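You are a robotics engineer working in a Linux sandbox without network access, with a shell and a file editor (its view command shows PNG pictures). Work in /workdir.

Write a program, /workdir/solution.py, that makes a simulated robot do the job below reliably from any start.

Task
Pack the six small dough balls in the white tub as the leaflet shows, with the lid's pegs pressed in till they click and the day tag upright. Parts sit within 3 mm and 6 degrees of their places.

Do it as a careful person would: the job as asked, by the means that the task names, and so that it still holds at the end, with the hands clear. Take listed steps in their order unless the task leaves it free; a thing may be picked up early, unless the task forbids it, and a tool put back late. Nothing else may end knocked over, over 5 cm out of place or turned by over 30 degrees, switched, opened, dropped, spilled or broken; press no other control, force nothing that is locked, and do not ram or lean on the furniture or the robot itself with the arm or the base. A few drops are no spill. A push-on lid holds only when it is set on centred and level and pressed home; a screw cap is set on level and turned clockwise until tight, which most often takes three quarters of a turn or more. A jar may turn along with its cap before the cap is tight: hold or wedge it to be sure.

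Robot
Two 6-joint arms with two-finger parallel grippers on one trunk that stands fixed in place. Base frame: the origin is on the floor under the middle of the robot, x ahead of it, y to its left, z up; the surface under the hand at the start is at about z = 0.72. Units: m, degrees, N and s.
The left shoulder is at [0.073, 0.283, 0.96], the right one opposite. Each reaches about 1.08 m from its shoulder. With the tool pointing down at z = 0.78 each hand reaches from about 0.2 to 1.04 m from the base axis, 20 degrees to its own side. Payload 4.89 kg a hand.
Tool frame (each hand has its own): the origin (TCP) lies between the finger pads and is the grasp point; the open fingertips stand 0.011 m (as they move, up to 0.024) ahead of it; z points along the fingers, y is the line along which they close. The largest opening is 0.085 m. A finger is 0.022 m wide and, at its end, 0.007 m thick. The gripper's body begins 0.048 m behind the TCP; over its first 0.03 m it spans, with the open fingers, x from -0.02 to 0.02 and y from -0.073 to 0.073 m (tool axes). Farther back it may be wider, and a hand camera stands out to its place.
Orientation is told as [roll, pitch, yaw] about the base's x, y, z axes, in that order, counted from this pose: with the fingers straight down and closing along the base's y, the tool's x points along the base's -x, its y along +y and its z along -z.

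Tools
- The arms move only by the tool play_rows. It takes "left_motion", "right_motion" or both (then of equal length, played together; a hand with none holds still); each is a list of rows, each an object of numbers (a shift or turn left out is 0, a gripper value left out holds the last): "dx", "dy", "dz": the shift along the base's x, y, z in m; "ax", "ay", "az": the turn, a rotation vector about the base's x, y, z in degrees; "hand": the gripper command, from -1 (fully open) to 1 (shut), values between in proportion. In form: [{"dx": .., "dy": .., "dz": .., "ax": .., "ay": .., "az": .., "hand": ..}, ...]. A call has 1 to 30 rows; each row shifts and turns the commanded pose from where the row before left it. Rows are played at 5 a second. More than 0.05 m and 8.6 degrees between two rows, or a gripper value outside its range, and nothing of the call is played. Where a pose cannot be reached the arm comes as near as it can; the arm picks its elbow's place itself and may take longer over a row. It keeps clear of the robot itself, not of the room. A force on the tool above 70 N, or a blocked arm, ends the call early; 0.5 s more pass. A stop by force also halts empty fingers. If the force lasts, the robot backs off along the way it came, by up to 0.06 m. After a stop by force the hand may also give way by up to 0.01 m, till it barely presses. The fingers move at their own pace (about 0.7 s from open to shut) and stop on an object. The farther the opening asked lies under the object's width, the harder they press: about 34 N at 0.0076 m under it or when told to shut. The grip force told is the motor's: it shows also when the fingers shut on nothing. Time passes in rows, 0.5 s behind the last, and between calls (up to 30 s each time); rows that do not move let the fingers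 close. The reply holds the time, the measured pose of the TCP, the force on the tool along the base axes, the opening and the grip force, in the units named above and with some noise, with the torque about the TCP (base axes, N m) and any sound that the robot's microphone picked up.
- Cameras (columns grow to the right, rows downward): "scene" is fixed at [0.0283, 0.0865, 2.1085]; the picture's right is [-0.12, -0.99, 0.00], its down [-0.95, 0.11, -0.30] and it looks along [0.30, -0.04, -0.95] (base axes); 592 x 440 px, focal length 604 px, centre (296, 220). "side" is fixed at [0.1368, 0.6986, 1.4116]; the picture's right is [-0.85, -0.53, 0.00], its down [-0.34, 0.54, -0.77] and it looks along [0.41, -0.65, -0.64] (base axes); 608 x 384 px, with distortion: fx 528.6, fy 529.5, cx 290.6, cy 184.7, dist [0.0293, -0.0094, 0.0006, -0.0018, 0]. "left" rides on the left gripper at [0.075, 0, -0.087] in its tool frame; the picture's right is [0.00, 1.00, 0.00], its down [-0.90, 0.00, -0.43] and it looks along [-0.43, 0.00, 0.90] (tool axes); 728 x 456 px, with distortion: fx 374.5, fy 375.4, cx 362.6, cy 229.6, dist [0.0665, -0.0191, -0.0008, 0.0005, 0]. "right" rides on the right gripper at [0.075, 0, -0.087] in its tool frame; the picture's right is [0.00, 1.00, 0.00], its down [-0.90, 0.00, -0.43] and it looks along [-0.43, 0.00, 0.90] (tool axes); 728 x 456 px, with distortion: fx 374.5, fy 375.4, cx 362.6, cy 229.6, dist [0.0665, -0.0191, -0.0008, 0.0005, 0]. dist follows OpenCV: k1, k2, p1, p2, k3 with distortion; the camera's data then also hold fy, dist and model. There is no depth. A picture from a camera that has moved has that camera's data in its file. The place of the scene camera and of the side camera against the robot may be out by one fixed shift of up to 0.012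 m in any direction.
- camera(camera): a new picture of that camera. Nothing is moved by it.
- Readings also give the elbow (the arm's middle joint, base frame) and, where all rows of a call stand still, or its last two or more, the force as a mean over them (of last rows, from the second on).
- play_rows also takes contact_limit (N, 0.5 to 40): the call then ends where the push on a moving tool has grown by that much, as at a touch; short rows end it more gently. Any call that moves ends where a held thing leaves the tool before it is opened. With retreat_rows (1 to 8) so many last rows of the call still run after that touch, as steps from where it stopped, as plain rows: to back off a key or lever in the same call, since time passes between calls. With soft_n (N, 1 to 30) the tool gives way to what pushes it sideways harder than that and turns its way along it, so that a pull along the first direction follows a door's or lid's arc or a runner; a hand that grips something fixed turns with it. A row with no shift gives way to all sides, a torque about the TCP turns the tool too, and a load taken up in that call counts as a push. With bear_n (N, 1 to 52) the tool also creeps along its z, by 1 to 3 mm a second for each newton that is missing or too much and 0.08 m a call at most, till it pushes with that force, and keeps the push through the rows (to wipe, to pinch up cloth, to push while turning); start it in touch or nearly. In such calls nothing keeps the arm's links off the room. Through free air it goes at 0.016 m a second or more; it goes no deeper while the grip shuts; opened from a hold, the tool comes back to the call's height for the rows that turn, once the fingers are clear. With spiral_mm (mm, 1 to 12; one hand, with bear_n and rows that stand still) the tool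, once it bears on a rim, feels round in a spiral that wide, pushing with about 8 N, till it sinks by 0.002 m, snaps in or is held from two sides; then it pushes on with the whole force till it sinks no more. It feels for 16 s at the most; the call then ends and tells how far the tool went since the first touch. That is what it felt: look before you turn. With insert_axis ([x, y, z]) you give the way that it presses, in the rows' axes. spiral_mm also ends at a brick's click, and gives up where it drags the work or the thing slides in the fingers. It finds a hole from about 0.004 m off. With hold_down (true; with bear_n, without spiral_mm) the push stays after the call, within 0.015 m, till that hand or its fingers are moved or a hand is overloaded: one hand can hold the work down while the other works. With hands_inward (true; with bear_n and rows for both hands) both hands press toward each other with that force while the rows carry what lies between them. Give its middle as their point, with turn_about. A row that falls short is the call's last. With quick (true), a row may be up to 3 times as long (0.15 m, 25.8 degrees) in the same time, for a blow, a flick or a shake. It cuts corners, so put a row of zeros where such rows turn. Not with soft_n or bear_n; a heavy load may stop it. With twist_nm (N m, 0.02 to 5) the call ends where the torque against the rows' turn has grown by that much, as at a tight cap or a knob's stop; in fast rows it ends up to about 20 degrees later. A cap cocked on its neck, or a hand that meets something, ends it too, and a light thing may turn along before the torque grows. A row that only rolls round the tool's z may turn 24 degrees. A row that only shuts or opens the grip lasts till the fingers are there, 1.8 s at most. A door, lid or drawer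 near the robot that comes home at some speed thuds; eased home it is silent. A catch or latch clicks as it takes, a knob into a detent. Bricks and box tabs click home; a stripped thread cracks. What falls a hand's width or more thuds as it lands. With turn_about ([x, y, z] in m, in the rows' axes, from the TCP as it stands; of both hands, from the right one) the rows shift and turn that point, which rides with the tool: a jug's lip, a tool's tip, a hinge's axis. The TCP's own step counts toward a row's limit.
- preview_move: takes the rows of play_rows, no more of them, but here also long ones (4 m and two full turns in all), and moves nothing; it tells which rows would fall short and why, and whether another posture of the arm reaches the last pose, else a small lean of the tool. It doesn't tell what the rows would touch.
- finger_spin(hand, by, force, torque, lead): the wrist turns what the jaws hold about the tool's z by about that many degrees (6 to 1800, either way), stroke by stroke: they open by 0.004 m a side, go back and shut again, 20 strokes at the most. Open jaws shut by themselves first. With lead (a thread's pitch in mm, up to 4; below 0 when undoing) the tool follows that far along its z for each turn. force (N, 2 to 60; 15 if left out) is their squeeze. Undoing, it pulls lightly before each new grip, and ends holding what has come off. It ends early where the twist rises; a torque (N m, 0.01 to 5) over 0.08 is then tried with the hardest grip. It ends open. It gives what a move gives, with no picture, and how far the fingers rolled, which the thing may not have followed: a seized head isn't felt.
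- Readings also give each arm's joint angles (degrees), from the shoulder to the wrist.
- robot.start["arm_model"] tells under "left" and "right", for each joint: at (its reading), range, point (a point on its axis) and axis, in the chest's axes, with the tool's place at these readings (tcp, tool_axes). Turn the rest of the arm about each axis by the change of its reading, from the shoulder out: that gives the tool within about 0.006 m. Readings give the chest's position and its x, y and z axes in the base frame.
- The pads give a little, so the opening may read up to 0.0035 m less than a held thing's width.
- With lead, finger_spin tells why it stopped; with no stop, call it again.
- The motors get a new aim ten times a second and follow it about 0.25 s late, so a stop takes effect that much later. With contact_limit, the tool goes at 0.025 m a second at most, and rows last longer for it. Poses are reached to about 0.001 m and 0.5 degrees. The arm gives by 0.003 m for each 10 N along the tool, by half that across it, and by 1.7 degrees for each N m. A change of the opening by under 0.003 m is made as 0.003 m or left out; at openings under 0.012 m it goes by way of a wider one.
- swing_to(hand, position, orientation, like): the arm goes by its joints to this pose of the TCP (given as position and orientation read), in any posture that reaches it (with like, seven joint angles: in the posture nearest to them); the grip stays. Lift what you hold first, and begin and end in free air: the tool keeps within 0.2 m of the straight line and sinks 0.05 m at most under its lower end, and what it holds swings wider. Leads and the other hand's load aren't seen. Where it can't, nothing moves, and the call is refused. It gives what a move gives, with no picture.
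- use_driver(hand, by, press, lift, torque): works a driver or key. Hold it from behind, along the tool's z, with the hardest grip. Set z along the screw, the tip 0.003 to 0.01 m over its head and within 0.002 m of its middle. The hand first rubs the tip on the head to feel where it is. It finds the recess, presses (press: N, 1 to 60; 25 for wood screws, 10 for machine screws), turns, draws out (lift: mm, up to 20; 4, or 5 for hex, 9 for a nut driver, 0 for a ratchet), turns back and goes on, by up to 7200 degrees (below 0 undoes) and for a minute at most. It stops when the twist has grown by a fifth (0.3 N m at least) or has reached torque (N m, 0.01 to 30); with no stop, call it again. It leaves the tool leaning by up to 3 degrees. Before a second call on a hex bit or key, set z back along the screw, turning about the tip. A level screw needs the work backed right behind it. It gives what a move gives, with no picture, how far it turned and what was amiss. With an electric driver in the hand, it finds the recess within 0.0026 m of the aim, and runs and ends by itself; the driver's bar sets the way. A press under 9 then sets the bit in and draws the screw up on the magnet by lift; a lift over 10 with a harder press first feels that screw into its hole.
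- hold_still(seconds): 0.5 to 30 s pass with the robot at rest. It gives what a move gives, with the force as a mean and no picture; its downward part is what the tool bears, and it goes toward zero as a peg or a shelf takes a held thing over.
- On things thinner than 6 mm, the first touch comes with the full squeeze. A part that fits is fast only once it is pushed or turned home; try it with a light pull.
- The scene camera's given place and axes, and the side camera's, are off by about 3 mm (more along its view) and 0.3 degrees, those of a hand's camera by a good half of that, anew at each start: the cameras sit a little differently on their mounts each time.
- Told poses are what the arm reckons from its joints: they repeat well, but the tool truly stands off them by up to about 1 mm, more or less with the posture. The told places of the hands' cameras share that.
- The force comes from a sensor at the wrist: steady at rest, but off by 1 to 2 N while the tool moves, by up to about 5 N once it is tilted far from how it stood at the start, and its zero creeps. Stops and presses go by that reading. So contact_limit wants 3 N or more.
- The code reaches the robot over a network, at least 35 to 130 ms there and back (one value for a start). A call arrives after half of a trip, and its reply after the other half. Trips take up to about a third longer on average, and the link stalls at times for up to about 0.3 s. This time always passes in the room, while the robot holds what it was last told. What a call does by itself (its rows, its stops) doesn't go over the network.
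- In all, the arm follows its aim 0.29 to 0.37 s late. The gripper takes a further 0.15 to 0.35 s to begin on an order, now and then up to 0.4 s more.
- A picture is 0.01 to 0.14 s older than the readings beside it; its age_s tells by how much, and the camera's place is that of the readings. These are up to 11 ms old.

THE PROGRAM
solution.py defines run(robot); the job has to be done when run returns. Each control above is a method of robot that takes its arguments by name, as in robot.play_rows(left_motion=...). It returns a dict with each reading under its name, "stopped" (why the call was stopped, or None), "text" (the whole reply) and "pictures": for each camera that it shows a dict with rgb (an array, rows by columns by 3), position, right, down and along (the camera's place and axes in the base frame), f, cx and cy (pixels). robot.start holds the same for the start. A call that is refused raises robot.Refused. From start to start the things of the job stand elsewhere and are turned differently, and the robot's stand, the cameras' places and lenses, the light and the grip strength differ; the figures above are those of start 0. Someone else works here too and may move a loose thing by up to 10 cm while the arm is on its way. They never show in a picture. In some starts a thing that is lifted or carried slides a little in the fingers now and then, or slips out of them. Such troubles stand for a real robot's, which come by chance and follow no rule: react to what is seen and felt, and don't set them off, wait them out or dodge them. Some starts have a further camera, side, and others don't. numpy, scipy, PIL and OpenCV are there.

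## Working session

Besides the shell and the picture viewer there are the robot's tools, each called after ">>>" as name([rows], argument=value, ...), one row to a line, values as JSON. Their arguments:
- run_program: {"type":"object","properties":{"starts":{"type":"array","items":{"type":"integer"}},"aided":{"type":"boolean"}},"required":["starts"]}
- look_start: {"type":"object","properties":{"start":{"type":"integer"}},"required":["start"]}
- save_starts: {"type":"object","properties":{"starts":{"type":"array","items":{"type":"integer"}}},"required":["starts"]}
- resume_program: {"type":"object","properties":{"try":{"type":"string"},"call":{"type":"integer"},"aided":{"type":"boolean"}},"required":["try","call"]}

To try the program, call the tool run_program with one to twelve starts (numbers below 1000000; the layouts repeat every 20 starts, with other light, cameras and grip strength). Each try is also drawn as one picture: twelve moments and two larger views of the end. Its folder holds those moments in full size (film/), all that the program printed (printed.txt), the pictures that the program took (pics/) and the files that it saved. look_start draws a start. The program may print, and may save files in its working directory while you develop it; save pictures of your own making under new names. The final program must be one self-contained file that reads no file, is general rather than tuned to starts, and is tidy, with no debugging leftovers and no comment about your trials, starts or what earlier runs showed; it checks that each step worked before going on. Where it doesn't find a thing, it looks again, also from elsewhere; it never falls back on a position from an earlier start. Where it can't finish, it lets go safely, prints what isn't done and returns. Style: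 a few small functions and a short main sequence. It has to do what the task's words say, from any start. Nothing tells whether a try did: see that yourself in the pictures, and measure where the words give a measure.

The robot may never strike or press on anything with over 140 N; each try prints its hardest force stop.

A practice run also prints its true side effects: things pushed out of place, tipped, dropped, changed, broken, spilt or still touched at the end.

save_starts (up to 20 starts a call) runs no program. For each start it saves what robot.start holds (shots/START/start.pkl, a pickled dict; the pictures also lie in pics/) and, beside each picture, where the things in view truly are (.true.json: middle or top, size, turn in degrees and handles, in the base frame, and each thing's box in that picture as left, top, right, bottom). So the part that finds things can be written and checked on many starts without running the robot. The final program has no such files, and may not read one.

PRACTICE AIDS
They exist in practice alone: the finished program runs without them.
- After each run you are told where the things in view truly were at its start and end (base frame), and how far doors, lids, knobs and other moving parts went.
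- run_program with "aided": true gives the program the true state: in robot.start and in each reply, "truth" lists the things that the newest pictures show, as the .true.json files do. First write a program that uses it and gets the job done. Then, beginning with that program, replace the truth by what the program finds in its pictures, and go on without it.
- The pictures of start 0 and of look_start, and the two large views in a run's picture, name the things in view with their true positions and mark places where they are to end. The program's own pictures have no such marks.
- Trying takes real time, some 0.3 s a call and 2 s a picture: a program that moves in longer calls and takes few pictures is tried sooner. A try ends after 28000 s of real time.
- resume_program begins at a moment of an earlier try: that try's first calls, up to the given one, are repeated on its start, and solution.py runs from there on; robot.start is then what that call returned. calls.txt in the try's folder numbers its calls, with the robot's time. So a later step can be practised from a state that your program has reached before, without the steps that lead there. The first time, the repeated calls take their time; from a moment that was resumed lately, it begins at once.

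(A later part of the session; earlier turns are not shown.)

```bash
cd /workdir && cat build.sh && wc -l src/*.py && cat src/1_shapes.py
```

```text
#!/bin/bash
cd /workdir
if [ "$1" = final ]; then cat src/[1-4]*.py | grep -v '#D$' > solution.py; else cat src/[1-5]*.py > solution.py; fi
python -m pyflakes solution.py 2>/dev/null || python -c "import ast;ast.parse(open('solution.py').read())"
wc -l solution.py
  147 src/1_shapes.py
  279 src/2_vision.py
  110 src/3_arm.py
  528 src/4_job.py
   16 src/5_debug.py
 1080 total
"""Pack the dough tub as its leaflet shows: dividers, balls, lid, pegs, day tag.

Lengths are in mm and angles in degrees; a pose is a 4 x 4 matrix in the base frame.
A hand's frame has its origin at the TCP, the fingers along -z, closing along y, and
the camera on its -x side. A part's frame has its origin under its middle, x along it.
"""
import functools
import itertools
from collections import namedtuple

import cv2
import numpy as np
from scipy.ndimage import map_coordinates
from scipy.optimize import least_squares
from scipy.spatial.transform import Rotation

TABLE = 720.0
X, Y, Z, YAW, PITCH, ROLL = range(6)
inv = np.linalg.inv
norm = np.linalg.norm


class Failed(Exception):
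    """A step could not be done."""


# ---------------------------------------------------------------- geometry

def pose(x=0, y=0, z=0, yaw=0, pitch=0, roll=0):
    T = np.eye(4)
    T[:3, :3] = Rotation.from_euler("xyz", [roll, pitch, yaw], degrees=True).as_matrix()
    T[:3, 3] = x, y, z
    return T


def numbers(T):
    """x, y, z, yaw, pitch and roll of a pose."""
    return np.r_[T[:3, 3], Rotation.from_matrix(T[:3, :3]).as_euler("xyz", degrees=True)[::-1]]


def turn_of(T):
    return Rotation.from_matrix(T[:3, :3]).as_rotvec(degrees=True)


def yaw_of(T):
    return np.degrees(np.arctan2(T[1, 0], T[0, 0]))


def tilt_of(T):
    return np.degrees(np.arccos(np.clip(T[2, 2], -1, 1)))


def put(T, points):
    return points @ T[:3, :3].T + T[:3, 3]


def raised(T, by):
    return pose(z=by) @ T


def apart(A, B):
    """Level distance between two poses."""
    return norm(A[:2, 3] - B[:2, 3])


def wrap(angle, period=360):
    return (angle + period / 2) % period - period / 2


def box(x, y, z, bevel=0):
    """Corner points of a box; each side is a (from, to) pair or a half width."""
    sides = [s if isinstance(s, tuple) else (-s, s) for s in (x, y, z)]
    corners = np.array(list(itertools.product(*[(a + bevel, b - bevel) for a, b in sides])), float)
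    ways = np.array([w for w in itertools.product((-1, 0, 1), repeat=3) if any(w)])
    return np.unique((corners[:, None] + bevel * ways / norm(ways, axis=1)[:, None]).reshape(-1, 3), axis=0)


def rings(*radius_height, x=0):
    """Points of a body that is round about an upright axis."""
    a = np.linspace(0, 2 * np.pi, 36, endpoint=False)
    return np.vstack([np.c_[x + r * np.cos(a), r * np.sin(a), np.full(36, z)] for r, z in radius_height])


# ---------------------------------------------------------------- the parts

# weights: the mix of red, green and blue in which the part stands out from what is round it.
Colour = namedtuple("Colour", "weights hue saturation")
WHITE = Colour((1 / 3, 1 / 3, 1 / 3), (0, 180), (0, 70))
BLUE = Colour((-1, 0, 1), (108, 14), (105, 255))
RED = Colour((1, -1, 0), (0, 9), (120, 255))
YELLOW = Colour((0, 1, -1), (25, 8), (150, 255))
CREAM = Colour((1, 0, -1), (21, 11), (30, 175))

# solids and holes: convex sets of points. period: the turn after which it looks the same.
# marks: points (notches, print) that lack its colour and so tell which way is up.
# sunk: the height up to which a socket hides it.
Shape = namedtuple("Shape", "name colour solids holes period marks sunk", defaults=((), 180, None, -1))
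POCKET_Y, HOLE_X = -88.3, 124
POCKET = box(23.4, (POCKET_Y - 5.6, POCKET_Y + 5.6), (25, 25))
TUB = Shape("tub", WHITE, [box(111, 76, (52, 52)), box(136, 16, (52, 52)), POCKET],
            [rings((4.5, 52), x=x) for x in (-HOLE_X, HOLE_X)], 360)
LONG = Shape("long divider", BLUE, [box(x, 2, z, 0.5) for x, z in [
    (106.5, (0, 17)), (33.2, (0, 34)), ((38.8, 106.5), (0, 34)), ((-106.5, -38.8), (0, 34))]],
    marks=np.array([(x, 0, z) for x in (-36, 36) for z in range(22, 33, 2)]))
SHORT = Shape("short divider", BLUE, [box(x, 2, z, 0.5) for x, z in [
    (71.5, (17, 34)), ((2.6, 71.5), (0, 34)), ((-71.5, -2.6), (0, 34))]],
    marks=np.array([(0, 0, z) for z in range(2, 13, 2)]))
BALL = Shape("dough ball", CREAM, [rings(*[(26 * np.sin(a), 17 - 17 * np.cos(a))
                                           for a in np.linspace(0, np.pi, 19)])], period=0)
LID = Shape("lid", BLUE, [box(111, 76, (7, 11), 1), box(136, 16, (7, 11)), box(35, 8, (11, 32), 1)])
PEG = Shape("peg", RED, [rings((9, 16), (9, 30.5), (8, 31.5)), rings((3, 0), (4.2, 2), (4.2, 16))], period=0)
TAG = Shape("day tag", YELLOW, [box(20, 2, (0, 46), 0.7)],
            marks=np.array([(x, 0, z) for x in range(-15, 16, 2) for z in range(28, 37, 2)]))


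def bounds(shape):
    """The middle and the size of the box round a part."""
    points = np.vstack(shape.solids)
    return (points.min(0) + points.max(0)) / 2, np.ptp(points, axis=0)


def middle(shape, T):
    return put(T, bounds(shape)[0])


def fingertip(gap):
    """How far the fingertips stand ahead of the TCP at an opening."""
    return 24.4 - 13.4 * (gap / 85) ** 3


def gripper(gap):
    """The fingers and their links as convex solids in the hand's frame."""
    tip, h = -fingertip(gap), gap / 2
    solids = [box(11, (h, h + 7), (tip, tip + 38)), box(8, (h, h + 13), (tip + 6, tip + 38)),
              np.vstack([box(15, (h, h + 14), (tip + 39, tip + 39)),
                         box(12, (h + 32, h + 32), (tip + 44, tip + 44)), box(20, (6, 73), (60, 70))])]
    return solids + [s * (1, -1, 1) for s in solids]


@functools.cache
def gripper_points(gap):
    """Points along the edges of the fingers, the gripper's body and its camera."""
    solids = gripper(gap) + [box(40, 40, (80, 250)), box((-100, -40), 22, (75, 110))]
    return np.vstack([np.linspace(a, b, int(norm(a - b) / 3) + 2) for solid in solids
                      for a, b in itertools.combinations(solid, 2) if (a != b).sum() < 3 or len(solid) > 8])
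```

```bash
cd /workdir && cat src/2_vision.py src/3_arm.py
```

```text
# ---------------------------------------------------------------- seeing

def hull(flat):
    return cv2.convexHull(flat.astype(np.float32), returnPoints=False).ravel()


def camera_pose(picture):
    T = np.eye(4)
    T[:3, :3] = Rotation.from_matrix(np.c_[picture["right"], picture["down"], picture["along"]]).as_matrix()
    T[:3, 3] = np.array(picture["position"]) * 1000
    return T


class View:
    """A picture and its camera. fix corrects the camera's told pose."""

    def __init__(self, picture, fix=np.eye(4)):
        self.rgb = np.ascontiguousarray(picture["rgb"])
        self.told = camera_pose(picture)
        self.T = self.told @ fix
        self.f = np.array([picture["f"], picture.get("fy", picture["f"])])
        self.centre = np.array([picture["cx"], picture["cy"]]) - 0.5
        self.dist = picture.get("dist", np.zeros(5))
        self.blind = np.zeros(self.rgb.shape[:2], np.uint8)
        self.hsv = cv2.cvtColor(cv2.GaussianBlur(self.rgb, (0, 0), 0.7), cv2.COLOR_RGB2HSV).astype(int)
        self.mixes = {}

    def flat(self, points, T=None):
        """Where points would show without the lens, at unit focal length."""
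        T = self.T if T is None else T
        local = (points - T[:3, 3]) @ T[:3, :3]
        return local[..., :2] / np.maximum(local[..., 2:], 1)

    def project(self, points, T=None):
        x, y = np.moveaxis(self.flat(points, T), -1, 0)
        k1, k2, p1, p2 = self.dist[:4]
        r2 = np.minimum(x * x + y * y, 2)
        gain = 1 + k1 * r2 + k2 * r2 * r2
        return np.stack([x * gain + 2 * p1 * x * y + p2 * (r2 + 2 * x * x),
                         y * gain + 2 * p2 * x * y + p1 * (r2 + 2 * y * y)], -1) * self.f + self.centre

    def hide(self, solids, T, margin=4):
        """Leave out the pixels that these solids cover."""
        mask = np.zeros_like(self.blind)
        for solid in solids:
            points = put(T, solid)
            points = points[hull(self.flat(points))]
            rim = np.linspace(points, np.roll(points, -1, 0), 8, axis=1).reshape(-1, 3)
            cv2.fillPoly(mask, [self.project(rim).round().astype(np.int32)], 1)
        self.blind |= cv2.dilate(mask, np.ones((2 * margin + 1,) * 2, np.uint8))

    def at(self, image, pixels):
        index = np.clip(pixels.round(), 0, np.array(image.shape[1::-1]) - 1).astype(int)
        return image[index[..., 1], index[..., 0]]

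    def shows(self, pixels):
        inside = ((pixels > 3) & (pixels < np.array(self.blind.shape[::-1]) - 4)).all(-1)
        return inside & (self.at(self.blind, pixels) == 0)

    def mix(self, colour):
        if colour not in self.mixes:
            mixed = self.rgb.astype(np.float32) @ np.float32(colour.weights)
            self.mixes[colour] = cv2.GaussianBlur(mixed, (0, 0), 0.7)
        return self.mixes[colour]

    def coloured(self, colour):
        hue, saturation, value = np.moveaxis(self.hsv, -1, 0)
        return ((abs(wrap(hue - colour.hue[0], 180)) <= colour.hue[1]) & (value > 35)
                & (saturation >= colour.saturation[0]) & (saturation <= colour.saturation[1]))


def outline(view, shape, T):
    """Points along the part's outline (own frame), their outward ways in the picture, and which show."""
    points, ways, bodies = [], [], []
    for number, solid in enumerate([*shape.solids, *shape.holes]):
        flat = view.flat(put(T, solid)) * view.f
        corners = hull(flat)
        solid, flat = solid[corners], flat[corners]
        side = np.roll(flat, -1, 0) - flat
        length = np.maximum(norm(side, axis=1), 1e-6)
        way = np.c_[side[:, 1], -side[:, 0]] / length[:, None]
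        ends = np.cumsum(length)
        steps = np.linspace(0, ends[-1], int(np.clip(ends[-1] / 2.5, 16, 600)), endpoint=False)
        i = np.searchsorted(ends, steps, side="right")
        share = ((ends[i] - steps) / length[i])[:, None]
        points.append(solid[i] * share + np.roll(solid, -1, 0)[i] * (1 - share))
        ways.append(way[i] if number < len(shape.solids) else -way[i])
        if number < len(shape.solids):
            bodies.append((way, (way * flat).sum(1)))
    outer = sum(len(p) for p in points[:len(bodies)])
    points, ways = np.vstack(points), np.vstack(ways)
    beside = view.flat(put(T, points)) * view.f + 1.5 * ways
    keep = ~np.any([(beside @ way.T < offset).all(1) for way, offset in bodies], axis=0)
    keep[outer:] = True
    keep &= points[:, 2] > shape.sunk
    return points[keep], ways[keep], view.shows(view.project(put(T, points[keep])))


Edges = namedtuple("Edges", "points ways pixels weight offset")


def edges(view, shape, T, reach):
    """The picture's edges within reach (pixels) of the part's outline."""
    points, ways, shown = outline(view, shape, T)
    points, ways = points[shown], ways[shown]
    pixels = view.project(put(T, points))
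    steps = np.arange(-reach - 1.5, reach + 1.6, 0.5)
    lines = pixels[:, None] + steps[:, None] * ways[:, None]
    profile = map_coordinates(view.mix(shape.colour), [lines[..., 1], lines[..., 0]], order=1, mode="nearest")
    drop, steps = (profile[:, :-4] - profile[:, 4:]) * view.shows(lines)[:, 2:-2], steps[2:-2]
    k = np.clip((drop * (1 - 0.4 * (steps / reach) ** 2)).argmax(1), 1, len(steps) - 2)
    before, peak, after = (drop[np.arange(len(k)), k + d] for d in (-1, 0, 1))
    offset = steps[k] + 0.25 * (before - after) / np.minimum(before - 2 * peak + after, -1e-3)
    weight = np.minimum(peak / (0.1 * view.at(view.hsv, pixels)[:, 2] + 2), 1)
    ok = (weight > 0.3) & (peak >= np.maximum(before, after)) & (np.minimum(before, after) > 0)
    return Edges(points[ok], ways[ok], (pixels + offset[:, None] * ways)[ok], weight[ok], offset[ok])


def misfit(view, found, T, camera=None):
    return found.weight * ((view.project(put(T, found.points), camera) - found.pixels) * found.ways).sum(1)


def moved(T, free, by, frame=np.eye(4)):
    """T shifted and turned in the free directions of a frame that is given in T's own."""
    change = np.zeros(6)
    change[list(free)] = by
    return T @ frame @ pose(*change) @ inv(frame)


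def fit(views, shape, T, free=None, reach=10, frame=np.eye(4)):
    """Lay the part's outline on the edges in the pictures."""
    free = free or ((X, Y, YAW) if shape.period else (X, Y))
    for r in [r for r in (24, 16, 10, 6, 4, 2.5, 2) if r <= reach]:
        found = [edges(view, shape, T, r) for view in views]

        def residuals(by):
            trial = moved(T, free, by, frame)
            return np.concatenate([misfit(v, f, trial) for v, f in zip(views, found)] + [0.15 * by])

        best = least_squares(residuals, np.zeros(len(free)), loss="cauchy", f_scale=r / 3, max_nfev=20)
        T = moved(T, free, best.x, frame)
    return T


def match(view, shape, T):
    """From 0 to 1: how well the outline lies on edges with the part's colour inside, on its worst side."""
    points, ways, shown = outline(view, shape, T)
    middle, sides = put(T, shape.solids[0].mean(0)), []
    slack = max(1.5, view.f[0] / norm(middle - view.T[:3, 3]))
    found = edges(view, shape, T, np.ceil(slack + 1))
    inside = view.at(view.coloured(shape.colour), found.pixels - np.c_[[1.5, 3, 5]][:, None] * found.ways).any(0)
    good = found.weight * inside * (abs(found.offset) < slack)
    for axis in np.delete(T[:3, :3].T, abs(T[2, :3]).argmax(), 0):
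        way = view.project(middle + axis) - view.project(middle)
        way /= norm(way)
        ends = [(np.maximum(found.ways @ w, 0) ** 4 @ good, (np.maximum(ways[shown] @ w, 0) ** 4).sum())
                for w in (way, -way)]
        sides += [hit / total for hit, total in ends if total > 1.5] or [0]
    return float(min(sides) + np.mean(sides)) / 2 if shown.mean() > 0.25 else 0.0


def score(views, shape, T):
    """The match in the two pictures that show the part best."""
    return np.mean(sorted(match(view, shape, T) for view in views)[-2:])


def shows_there(view, shape, T):
    """Whether the part's colour fills most of its outline."""
    points, ways, shown = outline(view, shape, T)
    inside = view.project(put(T, points[shown])) - 4 * ways[shown]
    return view.at(view.coloured(shape.colour), inside).sum() >= 0.5 * len(inside)


def likely_places(view, shape, rest, count):
    """Poses, turned and shifted from the pose rest, where the part's plan stands out in the picture."""
    cell = 2.0
    solids = [put(rest, s) for s in shape.solids]
    level = solids[0][:, 2].mean()
    grid = np.stack(np.meshgrid(np.arange(130, 960, cell), np.arange(-600, 600, cell), [level], indexing="ij"), -1)[:, :, 0]
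    pixels = view.project(grid).astype(np.float32)
    if shape.colour is WHITE:
        image = np.log(view.mix(WHITE) + 20)
        image = np.tanh(6 * (image - cv2.GaussianBlur(image, (0, 0), 3)))
    else:
        image = view.coloured(shape.colour).astype(np.float32)
    image = cv2.remap(image * (1 - view.blind), pixels[..., 0], pixels[..., 1], cv2.INTER_LINEAR)
    radius = max(norm(s[:, :2], axis=1).max() for s in solids)
    half = int(radius / cell) + 8
    round_ = not shape.period and rest[2, 2] > 0.9
    best, yaws = np.full(image.shape, -1.0), np.zeros(image.shape)
    for yaw in [0] if round_ else np.arange(-180, 0 if shape.period else 180, min(15, 300 / radius)):
        plan = np.zeros((2 * half + 1,) * 2, np.uint8)
        for solid in solids:
            flat = put(pose(yaw=yaw), solid)[:, 1::-1] / cell + half
            cv2.fillConvexPoly(plan, (flat[hull(flat)] * 16).astype(np.int32), 1, shift=4)
        band = np.ones((5, 5), np.uint8)
        inner = plan - cv2.erode(plan, band)
        outer = cv2.dilate(plan, band, iterations=1 if shape.colour is WHITE else 3) - plan
        score = cv2.filter2D(image, -1, inner / inner.sum() - outer / outer.sum())
        yaws[score > best], best = yaw, np.maximum(score, best)
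    places = []
    while len(places) < count and best.max() > 0.2:
        i, j = np.unravel_index(best.argmax(), best.shape)
        places.append(pose(*grid[i, j, :2], 0, yaws[i, j]) @ rest)
        best[norm(grid - grid[i, j], axis=-1) < 22] = 0
    return places


def likely_poses(views, shape, spot, count):
    """Poses near a spot, lying any way, in which the part covers its colour in all the pictures."""
    random = np.random.default_rng(0)
    centre, size = bounds(shape)
    images = []
    for view in views:
        mask = view.coloured(shape.colour).astype(np.uint8)
        broad = np.ones((int(1.5 * np.median(size) * view.f[0] / (view.T[2, 3] - TABLE - 50)),) * 2, np.uint8)
        other = view.blind | cv2.dilate(cv2.erode(mask, broad), broad, iterations=2) & mask
        images.append(cv2.GaussianBlur((2.0 * mask - 1) * (1 - other), (0, 0), 1))

    def colour_at(points):
        pixels = [view.project(points) for view in views]
        return np.array([view.at(image, p) * view.shows(p) for view, image, p in zip(views, images, pixels)])

    corners = [solid[random.integers(len(solid), size=(2, 30))] for solid in shape.solids]
    body = 0.94 * (np.vstack([a + (b - a) * random.random((30, 1)) for a, b in corners]) - centre)

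    def worth(trials, spread):
        turns = Rotation.from_euler("ZYX", trials[:, 3:], degrees=True).as_matrix()
        points = trials[:, None, :3] + body @ turns.transpose(0, 2, 1)
        rays = np.array([((view.T[:3, 3] - trials[:, :3])[:, None] @ turns)[:, 0] for view in views])
        area = abs(rays) @ (size.min() / size) * 300 ** 2 / norm(rays, axis=-1) ** 3
        cover = colour_at(points).mean(-1)
        return (cover * (spread + area * (cover > 0))).mean(0) - 0.1 * np.maximum(TABLE - points[..., 2].min(1), 0)

    space = random.uniform((-190, -190, 0), (190, 190, 90), (200000, 3)) + (*spot, TABLE)
    seen = colour_at(space)
    space = space[(seen.min(0) > -0.3) & (seen.sum(0) > 1.2)]
    if not len(space):
        return []
    trials = np.c_[random.choice(space, 8000), random.uniform((-90, -30, -180), (90, 30, 180), (8000, 3))]
    for spread in np.geomspace(1, 0.1, 14):
        trials = trials[np.argsort(-worth(trials, spread))]
        niches = np.c_[trials[:, :2] // 20, trials[:, 5] // 90]
        best = trials[np.sort(np.unique(niches, axis=0, return_index=True)[1])[:int(count + 60 * spread)]]
        scale = spread * np.r_[[size.max() / 20 + 3] * 3, 6, 6, 25] * random.random((30, len(best), 1))
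        trials = np.vstack([best, *(best + scale * random.normal(size=scale.shape))])
    return [pose(*b) @ pose(*-centre) for b in best[:count]]


def right_way_up(views, shape, T):
    """The pose, turned in the part's plane so that its marks lie where its colour is lacking."""
    if shape.marks is None:
        return T
    centre, size = bounds(shape)
    turned = [moved(T, [PITCH], [by], pose(*centre)) for by in range(0, 360, 90 if size[0] < size[2] else 180)]
    return min(turned, key=lambda P: sum(v.at(v.coloured(shape.colour), v.project(put(P, shape.marks))).sum()
                                         for v in views))


def calibrate(views, shape, T):
    """The hand camera's true seat (as a fix) and the part's pose, from views from several sides."""
    fix = np.eye(4)
    poses = [fit([view], shape, T, reach=16) for view in views]
    for _ in range(2):
        found = [edges(view, shape, P, 2.5) for view, P in zip(views, poses)]

        def residuals(by):
            fix, P = pose(*by[:6]), moved(T, (X, Y, YAW), by[6:])
            return np.concatenate([misfit(v, f, P, v.told @ fix) for v, f in zip(views, found)]
                                  + [by[:6] * (0.05, 0.05, 0.05, 0.5, 0.5, 0.5)] * 20)

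        best = least_squares(residuals, np.zeros(9), loss="soft_l1", f_scale=0.4).x
        fix, T = pose(*best[:6]), moved(T, (X, Y, YAW), best[6:])
        for view in views:
            view.T = view.told @ fix
        poses = [T] * len(views)
    return fix, T


# ---------------------------------------------------------------- moving

def rows_along(poses, step, turn):
    """Rows that lead straight from pose to pose."""
    path = poses[:1]
    for a, b in zip(map(numbers, poses), map(numbers, poses[1:])):
        count = int(max(norm(b[:3] - a[:3]) / step, abs(b[3:] - a[3:]).sum() / turn)) + 1
        path += [pose(*p) for p in np.linspace(a, b, count + 1)[1:]]
    return [dict(zip(("dx", "dy", "dz", "ax", "ay", "az"), np.r_[(Q - P)[:3, 3] / 1000, turn_of(Q @ inv(P))].tolist()))
            for P, Q in zip(path, path[1:])]


def route(start, goal):
    """The corners of a way to the goal that leads over everything on the table."""
    level = max(TABLE + 130, min(start[2, 3], goal[2, 3]))
    return [raised(T, level - T[2, 3]) for T in (start, goal) if T[2, 3] < level - 1] + [goal]


class Arm:
    """One arm, its gripper and its camera."""

    def __init__(self, robot, side):
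        self.robot, self.side, self.sign = robot, side, 1 if side == "left" else -1
        self.reply = robot.start
        self.aim = self.pose
        self.home = pose(430, 600 * self.sign, 1050)
        self.mount = inv(self.pose) @ camera_pose(robot.start["pictures"][side])
        self.fix = np.eye(4)
        self.opening = 85
        self.took = None

    def reading(self, name):
        return np.array(self.reply[f"{self.side}_{name}"])

    @property
    def pose(self):
        return pose(*self.reading("position") * 1000, *self.reading("orientation")[::-1])

    @property
    def gap(self):
        return float(self.reading("finger_gap")) * 1000

    def play(self, rows, **options):
        """Play rows. Tells whether they ran to their end."""
        self.reply = self.robot.play_rows(**{f"{self.side}_motion": rows}, **options)
        done = not self.reply["stopped"] and "out of reach" not in self.reply["text"]
        if not done or "heard" in self.reply["text"]: log("    !", self.side, self.reply["stopped"], [l[:150] for l in self.reply["text"].split("\n") if "heard" in l or "reach" in l], numbers(self.pose).round(1), self.reading("force"), round(self.gap, 1))  #D
        if not done:
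            self.aim = self.pose
        return done

    def move(self, *goals, step=35, touch=None):
        """Go straight through these poses, or till the hand feels the force touch. Tells whether it arrived."""
        rows = rows_along([self.aim, *goals], step, 8) + [{}]
        options = {"contact_limit": touch} if touch else {}
        if not all(self.play(rows[i:i + 30], **options) for i in range(0, len(rows), 30)):
            return False
        self.aim = goals[-1]
        return True

    def go(self, *goals, step=35):
        if not self.move(*goals, step=step):
            raise Failed(f"the {self.side} arm was stopped on its way")

    def travel(self, goal):
        self.go(*route(self.aim, goal))

    def feel(self, start, goal, touch):
        """Go by start to the goal, feeling for what is in the way. Returns the distance that is left."""
        if self.move(start, step=5, touch=touch):
            self.move(pose(*(self.aim - self.pose)[:2, 3]) @ goal, step=3, touch=touch)
        log("    felt", numbers(self.pose).round(1), (self.pose - goal)[:3, 3].round(1), self.reading("force"))  #D
        way = (start - goal)[:3, 3]
        return (self.pose - goal)[:3, 3] @ way / norm(way)

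    def strain(self, T):
        """How awkward a hand pose is for this arm."""
        x, y = put(T, np.array([0, 0, 250]))[:2] - (73, 283 * self.sign)
        twist = abs(yaw_of(T) - np.degrees(np.arctan2(y, x)))
        return tilt_of(T) + 0.1 * twist + 3 * max(twist - 145, 0) + 0.5 * max(270 - np.hypot(x, y), 0)

    def reaches(self, poses):
        path = [self.aim]
        for goal in poses:
            path += route(path[-1], goal)
        text = self.robot.preview_move(**{f"{self.side}_motion": rows_along(path, 500, 90)})["text"]
        if "fall short" in text: log("    no reach", self.side, [numbers(p).round().tolist() for p in poses], text[28:130])  #D
        return "fall short" not in text

    def grip(self, opening):
        if opening != self.opening:
            self.opening = opening
            row = {"hand": float(np.clip(1 - opening / 42.65, -1, 1))}
            if not self.play([row]):
                self.play([row, {}])

    def park(self):
        if self.aim is not self.home:
            self.move(raised(self.aim, np.clip(self.home[2, 3] - self.aim[2, 3], 0, 120)))
            self.move(self.home)

    def look(self):
        reply = self.robot.camera(camera=self.side)
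        TRUTH[:] = reply.get("truth", [])  #D
        view = View(reply["pictures"][self.side], self.fix)
        view.hand = view.told @ inv(self.mount)
        view.hide(gripper(self.gap), view.hand, margin=7)
        return view
```

```bash
cd /workdir && sed -n 1,330p src/4_job.py
```

```text
# ---------------------------------------------------------------- how the parts are held

# hand: the hand's pose in the part's frame. width: the part's, between the pads.
# wide, tight, loose: the openings to come with, to hold and to let go. risk: how much less sure it is.
Grip = namedtuple("Grip", "hand width wide tight loose risk")


def grip_at(tips, width, risk=0, room=12):
    """A firm grip, given by the pose of the fingertips in the part's frame."""
    return Grip(tips @ pose(z=fingertip(width)), width, width + room, 0, width + 8, risk)


def by_faces(xs, z, leans):
    return [grip_at(pose(x, 0, z, 0, lean), 4, risk=abs(x + 1) / 3) for x in xs for lean in leans]


def by_edges(xs):
    """Grips across a divider that lies flat or aslant."""
    return [grip_at(pose(x, 0, 17, 0, 0, slant - 90) @ pose(0, 0, -17 * sin - depth, spin),
                    34 * np.sqrt(1 - sin ** 2) + 4 * sin, risk=abs(x) / 4 + 1.5 * abs(slant) + 3 * (6 - depth))
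            for x in xs for slant in (-36, -24, -12, 0, 12, 24, 36) for sin in [abs(np.sin(np.radians(slant)))]
            for depth in (6, 1.3) for spin in (0, 180)]


def by_sides(z, width, depths):
    """Grips across a peg or tag that has fallen over."""
    return [grip_at(pose(0, 0, z, 90, lean) @ pose(0, 0, -depth, spin), width, risk=-depth)
            for lean in (60, 90, 110, 135) for depth in depths for spin in (0, 180)]


# rest: its height as it is laid out. sunk: how much of it its holder or seat hides. holder: what it stands in.
# entry: the height over its seat at which it is still free. touch: the force that tells that it is blocked.
# grips: those that can put it in its place. pickups: those after which the other hand has to take it over.
Part = namedtuple("Part", "shape rest sunk holder entry touch grips pickups")
RACK = [box(85, 32, (0, 0)), box((46, 64), 9, (12, 12)), box((-64, -46), 9, (12, 12))]
LONG_DIVIDER = Part(LONG, 6, -1, RACK, 50, 10, by_faces((0, -15, 15, -55, 55, -82, 82), 14, (0, -20, 20)),
                    by_edges((-90, -65, -45, -20, 20, 45, 65, 90)) + by_faces((-60, -20, 20, 60), 18, (135, 225)))
SHORT_DIVIDER = Part(SHORT, 6, -1, RACK, 50, 10, by_faces((-20, 20, -35, 35, -49, 49), 14, (0, -20, 20)),
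                     by_edges((-58, -44, -28, 0, 28, 44, 58)) + by_faces((-50, -28, 28, 50), 18, (135, 225)))
DOUGH_BALL = Part(BALL, 4, -1, [], 50, 4,
                  [Grip(pose(0, 0, 33.5, yaw), 46, 66, 45, 54, 0) for yaw in (45,)], [])
TUB_LID = Part(LID, 0, -1, [], 12, 10, [grip_at(pose(z=14), 16, room=14)], [])
LOCKING_PEG = Part(PEG, 5, 15, [box(20, 20, (1, 1)), box(10, 10, (13, 13))], 19, 8,
                   [grip_at(pose(z=18.7), 18), grip_at(pose(-6, 0, 23.5, 0, 30), 18)], by_sides(2, 8.5, (7, 3)))
DAY_TAG = Part(TAG, 5, 17, [box(26, 20, (1, 1)), box(24, 6, (13, 13))], 19, 8,
               [grip_at(pose(0, -4, 27, 90), 40), grip_at(pose(0, -9.5, 35.5, 90, 30), 40)], by_sides(11, 40, (6, 1.3)))

# The leaflet's steps: each part and its place in the tub's frame.
STEPS = [(LONG_DIVIDER, pose(z=4)),
         *[(SHORT_DIVIDER, pose(x, 0, 4, 90)) for x in (36, -36)],
         *[(DOUGH_BALL, pose(x, y, 4)) for x in (72, 0, -72) for y in (37, -37)],
         (TUB_LID, pose(z=45)),
         *[(LOCKING_PEG, pose(x, 0, 40)) for x in (-HOLE_X, HOLE_X)],
         (DAY_TAG, pose(0, POCKET_Y, 9))]

# What the fingers have to keep clear of: floor, pocket, walls, lugs, ribs and the leaflet's slope behind the tub.
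ROUND_THE_TUB = [box(111, 76, (4, 4)), POCKET,
                 *[solid * (x, y, 1) for x in (1, -1) for y in (1, -1) for solid in (
                     box(111, (72, 76), (52, 52)), box((107, 111), 76, (52, 52)), box((111, 136), 16, (52, 52)),
                     box((30, 42), (64, 72), (34, 34)), box((99, 107), 6, (34, 34)))],
                 *[box(230, (100 + 0.7 * z, 300), (z, z)) for z in range(10, 250, 10)]]


def twins(shape):
    """The turns of a part about its own upright that change nothing."""
    return [pose(yaw=yaw) for yaw in range(0, 360, shape.period or 90)]


def socketed(part):
    return part.shape._replace(sunk=part.sunk)


# ---------------------------------------------------------------- keeping track of the table

class Job:
    """The two arms and what they know of the table."""

    def __init__(self, robot):
        self.robot = robot
        self.arms = [Arm(robot, "right"), Arm(robot, "left")]
        self.tub = pose(550, 0, TABLE)
        self.cover = TUB, pose()
        self.todo, self.seated, self.loose, self.fixtures = list(STEPS), [], [], []

    @property
    def other(self):
        return self.arms[self.arm is self.arms[0]]

    def parts(self):
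        """The parts whose poses are known."""
        return [(part, self.tub @ place) for part, place in self.seated] + self.loose

    def arms_for(self, T):
        aside = T[1, 3] - self.tub[1, 3]
        return sorted(self.arms, key=lambda arm: -arm.sign * aside - 300 * (arm is self.arm))

    def use(self, arm):
        self.arm = arm
        self.other.park()

    def views(self, options, arms=None):
        """Pictures from the first set of poses that an arm reaches, with the known parts left out."""
        for arm in arms or self.arms_for(options[0][0]):
            self.use(arm)
            for poses in filter(arm.reaches, options):
                arm.travel(poses[0])
                arm.grip(85)
                views = [arm.look()]
                for T in poses[1:]:
                    arm.go(T)
                    views.append(arm.look())
                return views
        return []

    def leave_out(self, views, shape):
        """Hide the known parts that have this one's colour."""
        for view, (part, T) in itertools.product(views, self.parts()):
            if part.shape.colour is shape.colour:
                view.hide(part.shape.solids, T, margin=2)

    def heights(self):
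        """The height of what stands on the table, by the mm."""
        solids = self.fixtures + [put(self.tub, solid) for solid in ROUND_THE_TUB]
        solids += [put(T, solid) for part, T in self.parts() for solid in part.shape.solids]
        grid = np.full((1300, 1800), TABLE, np.float32)
        for solid in sorted(solids, key=lambda s: s[:, 2].max()):
            flat = solid[:, 1::-1] + (900, 0)
            cv2.fillConvexPoly(grid, flat[hull(flat)].round().astype(np.int32), solid[:, 2].max())
        return grid


def viewpoint(point, height, yaw, angle, aside=0, lean=0):
    """The hand pose whose camera, height above the point, sees it at this angle from the vertical."""
    camera = pose(*point, yaw) @ pose(-height * np.tan(np.radians(angle)), aside, height, 0, -lean)
    return camera @ pose(75, 0, -87.5)


def settle(views, shape, T, reach):
    """Fit a part that may lie any way."""
    free = range(6) if shape.period else (X, Y, Z) if shape is BALL else (X, Y, Z, PITCH, ROLL)
    T = fit(views, shape, right_way_up(views, shape, T), free, reach, pose(*bounds(shape)[0]))
    return right_way_up(views, shape, T)


def upright_ones(views, shape, rest, count):
    """Scores and poses of what looks like the part standing at this height, the best first."""
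    seeds = [T for view in views[-2:] for T in likely_places(view, shape, pose(z=TABLE + rest), count)]
    poses = [fit(views, shape, T, reach=16 if len(views) > 1 else 4) for T in seeds]
    found = sorted(((score(views, shape, T), T) for T in poses), key=lambda c: -c[0])
    log("  upright", shape.name, [(round(m, 2), *numbers(T)[[0, 1, 3]].round().astype(int).tolist()) for m, T in found[:8] if m > 0.15])  #D
    return found


def fallen_ones(views, shape, spot):
    """Scores and poses of what looks like the part lying near a spot, the best first."""
    seeds = [T if shape is not BALL else pose(*middle(BALL, T) - bounds(BALL)[0])
             for T in likely_poses(views, shape, spot, 10)]
    found = sorted(((score(views, shape, T), T) for T in (settle(views, shape, T, 10) for T in seeds)),
                   key=lambda c: -c[0])
    log("  fallen", shape.name, [(round(m, 2), *np.r_[middle(shape, T), numbers(T)[3:]].round().astype(int).tolist()) for m, T in found[:3]])  #D
    return found


def look_over(job, spot):
    """Three pictures of the table round a spot."""
    return job.views([[viewpoint((*spot, TABLE), 340, yaw, angle - back, aside) for angle, aside in ((26, 0), (9, -70), (9, 70))]
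                      for yaw, back in ((0, 0), (0, 12), (90, 0), (-90, 0))])


def places_to_look(job, shape, rest, near):
    """The spot given, those that the scene camera suggests, and then all over the table."""
    if near is not None:
        yield near
    for arm in job.arms:
        arm.park()
    scene = View(job.robot.camera(camera="scene")["pictures"]["scene"])
    job.leave_out([scene], shape)
    yield from [T[:2, 3] for _, T in upright_ones([scene], shape, rest, 8) if apart(T, job.tub) < 520][:2]
    yield from sorted(itertools.product((300, 480, 660), (-300, 0, 300)), key=lambda p: norm(p - job.tub[:2, 3]))


def survey(job, wanted, spot):
    """Note the parts that stand round a spot, and a wanted one that has fallen there."""
    views = look_over(job, spot)
    job.loose = [(part, T) for part, T in job.loose if not views or norm(T[:2, 3] - spot) > 170]
    for part in (TUB_LID, LONG_DIVIDER, SHORT_DIVIDER, DOUGH_BALL, LOCKING_PEG, DAY_TAG) if views else ():
        job.leave_out(views, part.shape)
        missing = sum(p is part for p, _ in job.todo) - sum(p is part for p, _ in job.loose)
        for value, T in upright_ones(views, socketed(part), part.rest, missing + 2) if missing > 0 else ():
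            if value > 0.45 and norm(T[:2, 3] - spot) < 230 and all(apart(T, P) > 25 for p, P in job.loose if p is part):
                job.loose.append((part, T))
                if apart(T, job.tub) > 110:
                    job.fixtures += [put(T, solid) for solid in part.holder]
    job.leave_out(views, wanted.shape)
    job.loose.sort(key=lambda known: norm(known[1][:2, 3] - spot))
    job.loose[:0] = [(wanted, T) for value, T in (fallen_ones(views, wanted.shape, spot) if views else [])[:1] if value > 0.3]


def inspect(job, part, T):
    """The part's pose from two close pictures, if it is there."""
    point, size = middle(part.shape, T), bounds(part.shape)[1]
    height = max(130 + 0.62 * size[0], TABLE + 200 - point[2])
    across = wrap(yaw_of(T) + 90, 180)
    angles = (32, 16) if size[1] < 5 else (22, 4)
    views = job.views([[viewpoint(point, height, yaw, angle, aside) for angle, aside in zip(angles, (15, -15))]
                       for yaw in (across, *sorted(wrap(across + np.array([45, -45, 90, -90, 180])), key=abs))])
    job.leave_out(views, part.shape)
    shape = socketed(part) if tilt_of(T) < 8 else part.shape
    if not views:
        return None
    T = settle(views, shape, fit(views, shape, T, (X, Y, Z), 16), 6)
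    log("  inspect", shape.name, numbers(T).round(1), [round(match(view, shape, T), 2) for view in views], truth(shape, T))  #D
    if score(views, shape, T) < 0.3:
        return None
    if tilt_of(T) < 6 and abs(T[2, 3] - TABLE - part.rest) < 2.5:
        T = fit(views, shape, pose(*T[:2, 3], TABLE + part.rest, yaw_of(T)), reach=6)
    return T


def find(job, part, near):
    """The pose of a part of this kind that isn't yet known to be in its place."""
    spots = places_to_look(job, socketed(part), part.rest, near)
    while True:
        known = [number for number, (p, _) in enumerate(job.loose) if p is part]
        if known:
            T = inspect(job, part, job.loose.pop(known[0])[1])
            if T is not None:
                return T
        elif (spot := next(spots, None)) is not None:
            survey(job, part, spot)
        else:
            raise Failed(f"no {part.shape.name} is to be seen")


def find_tub(job, near=None):
    shape, place = job.cover
    for spot in places_to_look(job, shape, place[2, 3], near):
        views = look_over(job, spot)
        for value, T in upright_ones(views, shape, place[2, 3], 3)[:1]:
            if value > 0.45:
                job.tub = min((T @ twin @ inv(place) for twin in twins(shape)),
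                              key=lambda P: abs(wrap(yaw_of(P) - yaw_of(job.tub))))
                return
    raise Failed("the tub is not to be seen")


def calibrate_cameras(job):
    """Learn from the tub how each hand's camera sits."""
    for arm in (job.other, job.arm):
        over = [pose(*job.tub[:2, 3], TABLE + height, yaw) @ pose(x, y) for height, yaw, x, y in
                [(190, 0, 0, 0), (150, -90, 0, 0), (130, 0, 20, 50), (130, 0, 20, -50), (150, 90, 0, 0)]]
        if views := job.views([over], [arm]):
            arm.fix, job.tub = calibrate(views, TUB, job.tub)
        log("calibrated", arm.side, numbers(arm.fix).round(2), numbers(job.tub).round(2))  #D


def track_tub(job, view):
    """Bring the tub's pose up to date from a picture."""
    shape, place = job.cover
    T = fit([view], shape, job.tub @ place, reach=10)
    log("  tub", numbers(inv(job.tub @ place) @ T)[[0, 1, 3]].round(2), round(match(view, shape, T), 2))  #D
    if match(view, shape, T) < 0.3:
        raise Failed("the tub is not where it was")
    job.tub = T @ inv(place)


# ---------------------------------------------------------------- planning a grip

def clearance(heights, hand, grip, opening):
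    """How far the gripper stays above what is on the table."""
    points = put(hand @ pose(z=fingertip(opening) - fingertip(grip.width)), gripper_points(round(opening)))
    x, y = np.clip(points[:, :2].round() + (0, 900), 0, np.array(heights.shape) - 1).astype(int).T
    return (points[:, 2] - heights[x, y]).min()


def handovers(job, part, held, giver):
    """Ways to pass a part to the other hand, the easiest first: strain, the part's pose and the taker's grip."""
    taker, ways = job.arms[giver is job.arms[0]], []
    centre, size = bounds(part.shape)
    for grip, twin in itertools.product([grip for grip in part.grips if tilt_of(grip.hand) < 1], twins(part.shape)):
        a, b = inv(held @ twin), grip.hand
        tips, cameras = (norm((a - b) @ point) for point in ((0, 0, -24, 1), (-75, 0, 87, 1)))
        if tips > min(44, 0.33 * size.max()) and cameras > 90 and -0.75 < a[:3, 2] @ b[:3, 2] < 0.55:
            up, side = (way / norm(way) for way in (a[:3, 2] + b[:3, 2], (a[:3, 2] - b[:3, 2]) * giver.sign))
            between = pose()
            between[:3, :3] = np.cross(side, up), side, up
            for yaw in (0, -30, 30):
                T = pose(max(job.tub[0, 3] - 60, 470), 0, TABLE + 150, yaw) @ between @ pose(*-centre)
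                ways.append((giver.strain(T @ a) + taker.strain(T @ b) + grip.risk + abs(yaw) / 2, T, T @ a, grip))
    return sorted(ways, key=lambda way: way[0])


def seat_for(job, part, place, grip, heights):
    """The part's place, turned so that it suits the working arm and this grip, and the strain there."""
    def strain(seat):
        hand = job.tub @ seat @ grip.hand
        return job.arm.strain(hand) + 500 * (part is not DOUGH_BALL and clearance(heights, hand, grip, grip.loose) < 0)

    return min(((strain(place @ twin), place @ twin) for twin in twins(part.shape)), key=lambda s: s[0])


def plan(job, part, T, place):
    """Choose an arm and a grip. Returns the grip and the part's pose as the grip counts it."""
    heights = job.heights()
    roomy = cv2.dilate(heights, np.ones((9, 9), np.uint8))
    if not part.shape.period:
        T = pose(*T[:3, 3], yaw_of(job.tub)) if tilt_of(T) < 10 else T @ pose(yaw=np.degrees(np.arctan2(-T[2, 0], T[2, 1])))
    for arm in job.arms_for(T):
        job.use(arm)
        options = []
        for grip, twin in itertools.product(part.grips + part.pickups, twins(part.shape)):
            hand = T @ twin @ grip.hand
            if tilt_of(hand) > 50 or clearance(heights, hand, grip, grip.wide) < -0.8:
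                continue
            if any(grip is g for g in part.grips):
                strain, seat = seat_for(job, part, place, grip, heights)
                then = job.tub @ seat @ grip.hand
            else:
                strain, _, then, _ = [*handovers(job, part, inv(grip.hand), arm), (500, None, hand, None)][0]
            strain += arm.strain(hand) + grip.risk + 30 * (clearance(roomy, hand, grip, grip.wide) < -0.8)
            options.append((strain, grip, T @ twin, [hand @ pose(z=50), hand, then]))
        log("  options", arm.side, len(options), [(round(o[0]), numbers(o[1].hand).round().astype(int).tolist()) for o in sorted(options, key=lambda o: o[0])[:3]])  #D
        for strain, grip, P, poses in sorted(options, key=lambda option: option[0])[:10]:
            if strain < 500 and arm.reaches(poses):
                return grip, P
    raise Failed(f"no hand can get at the {part.shape.name}")


# ---------------------------------------------------------------- handling
```

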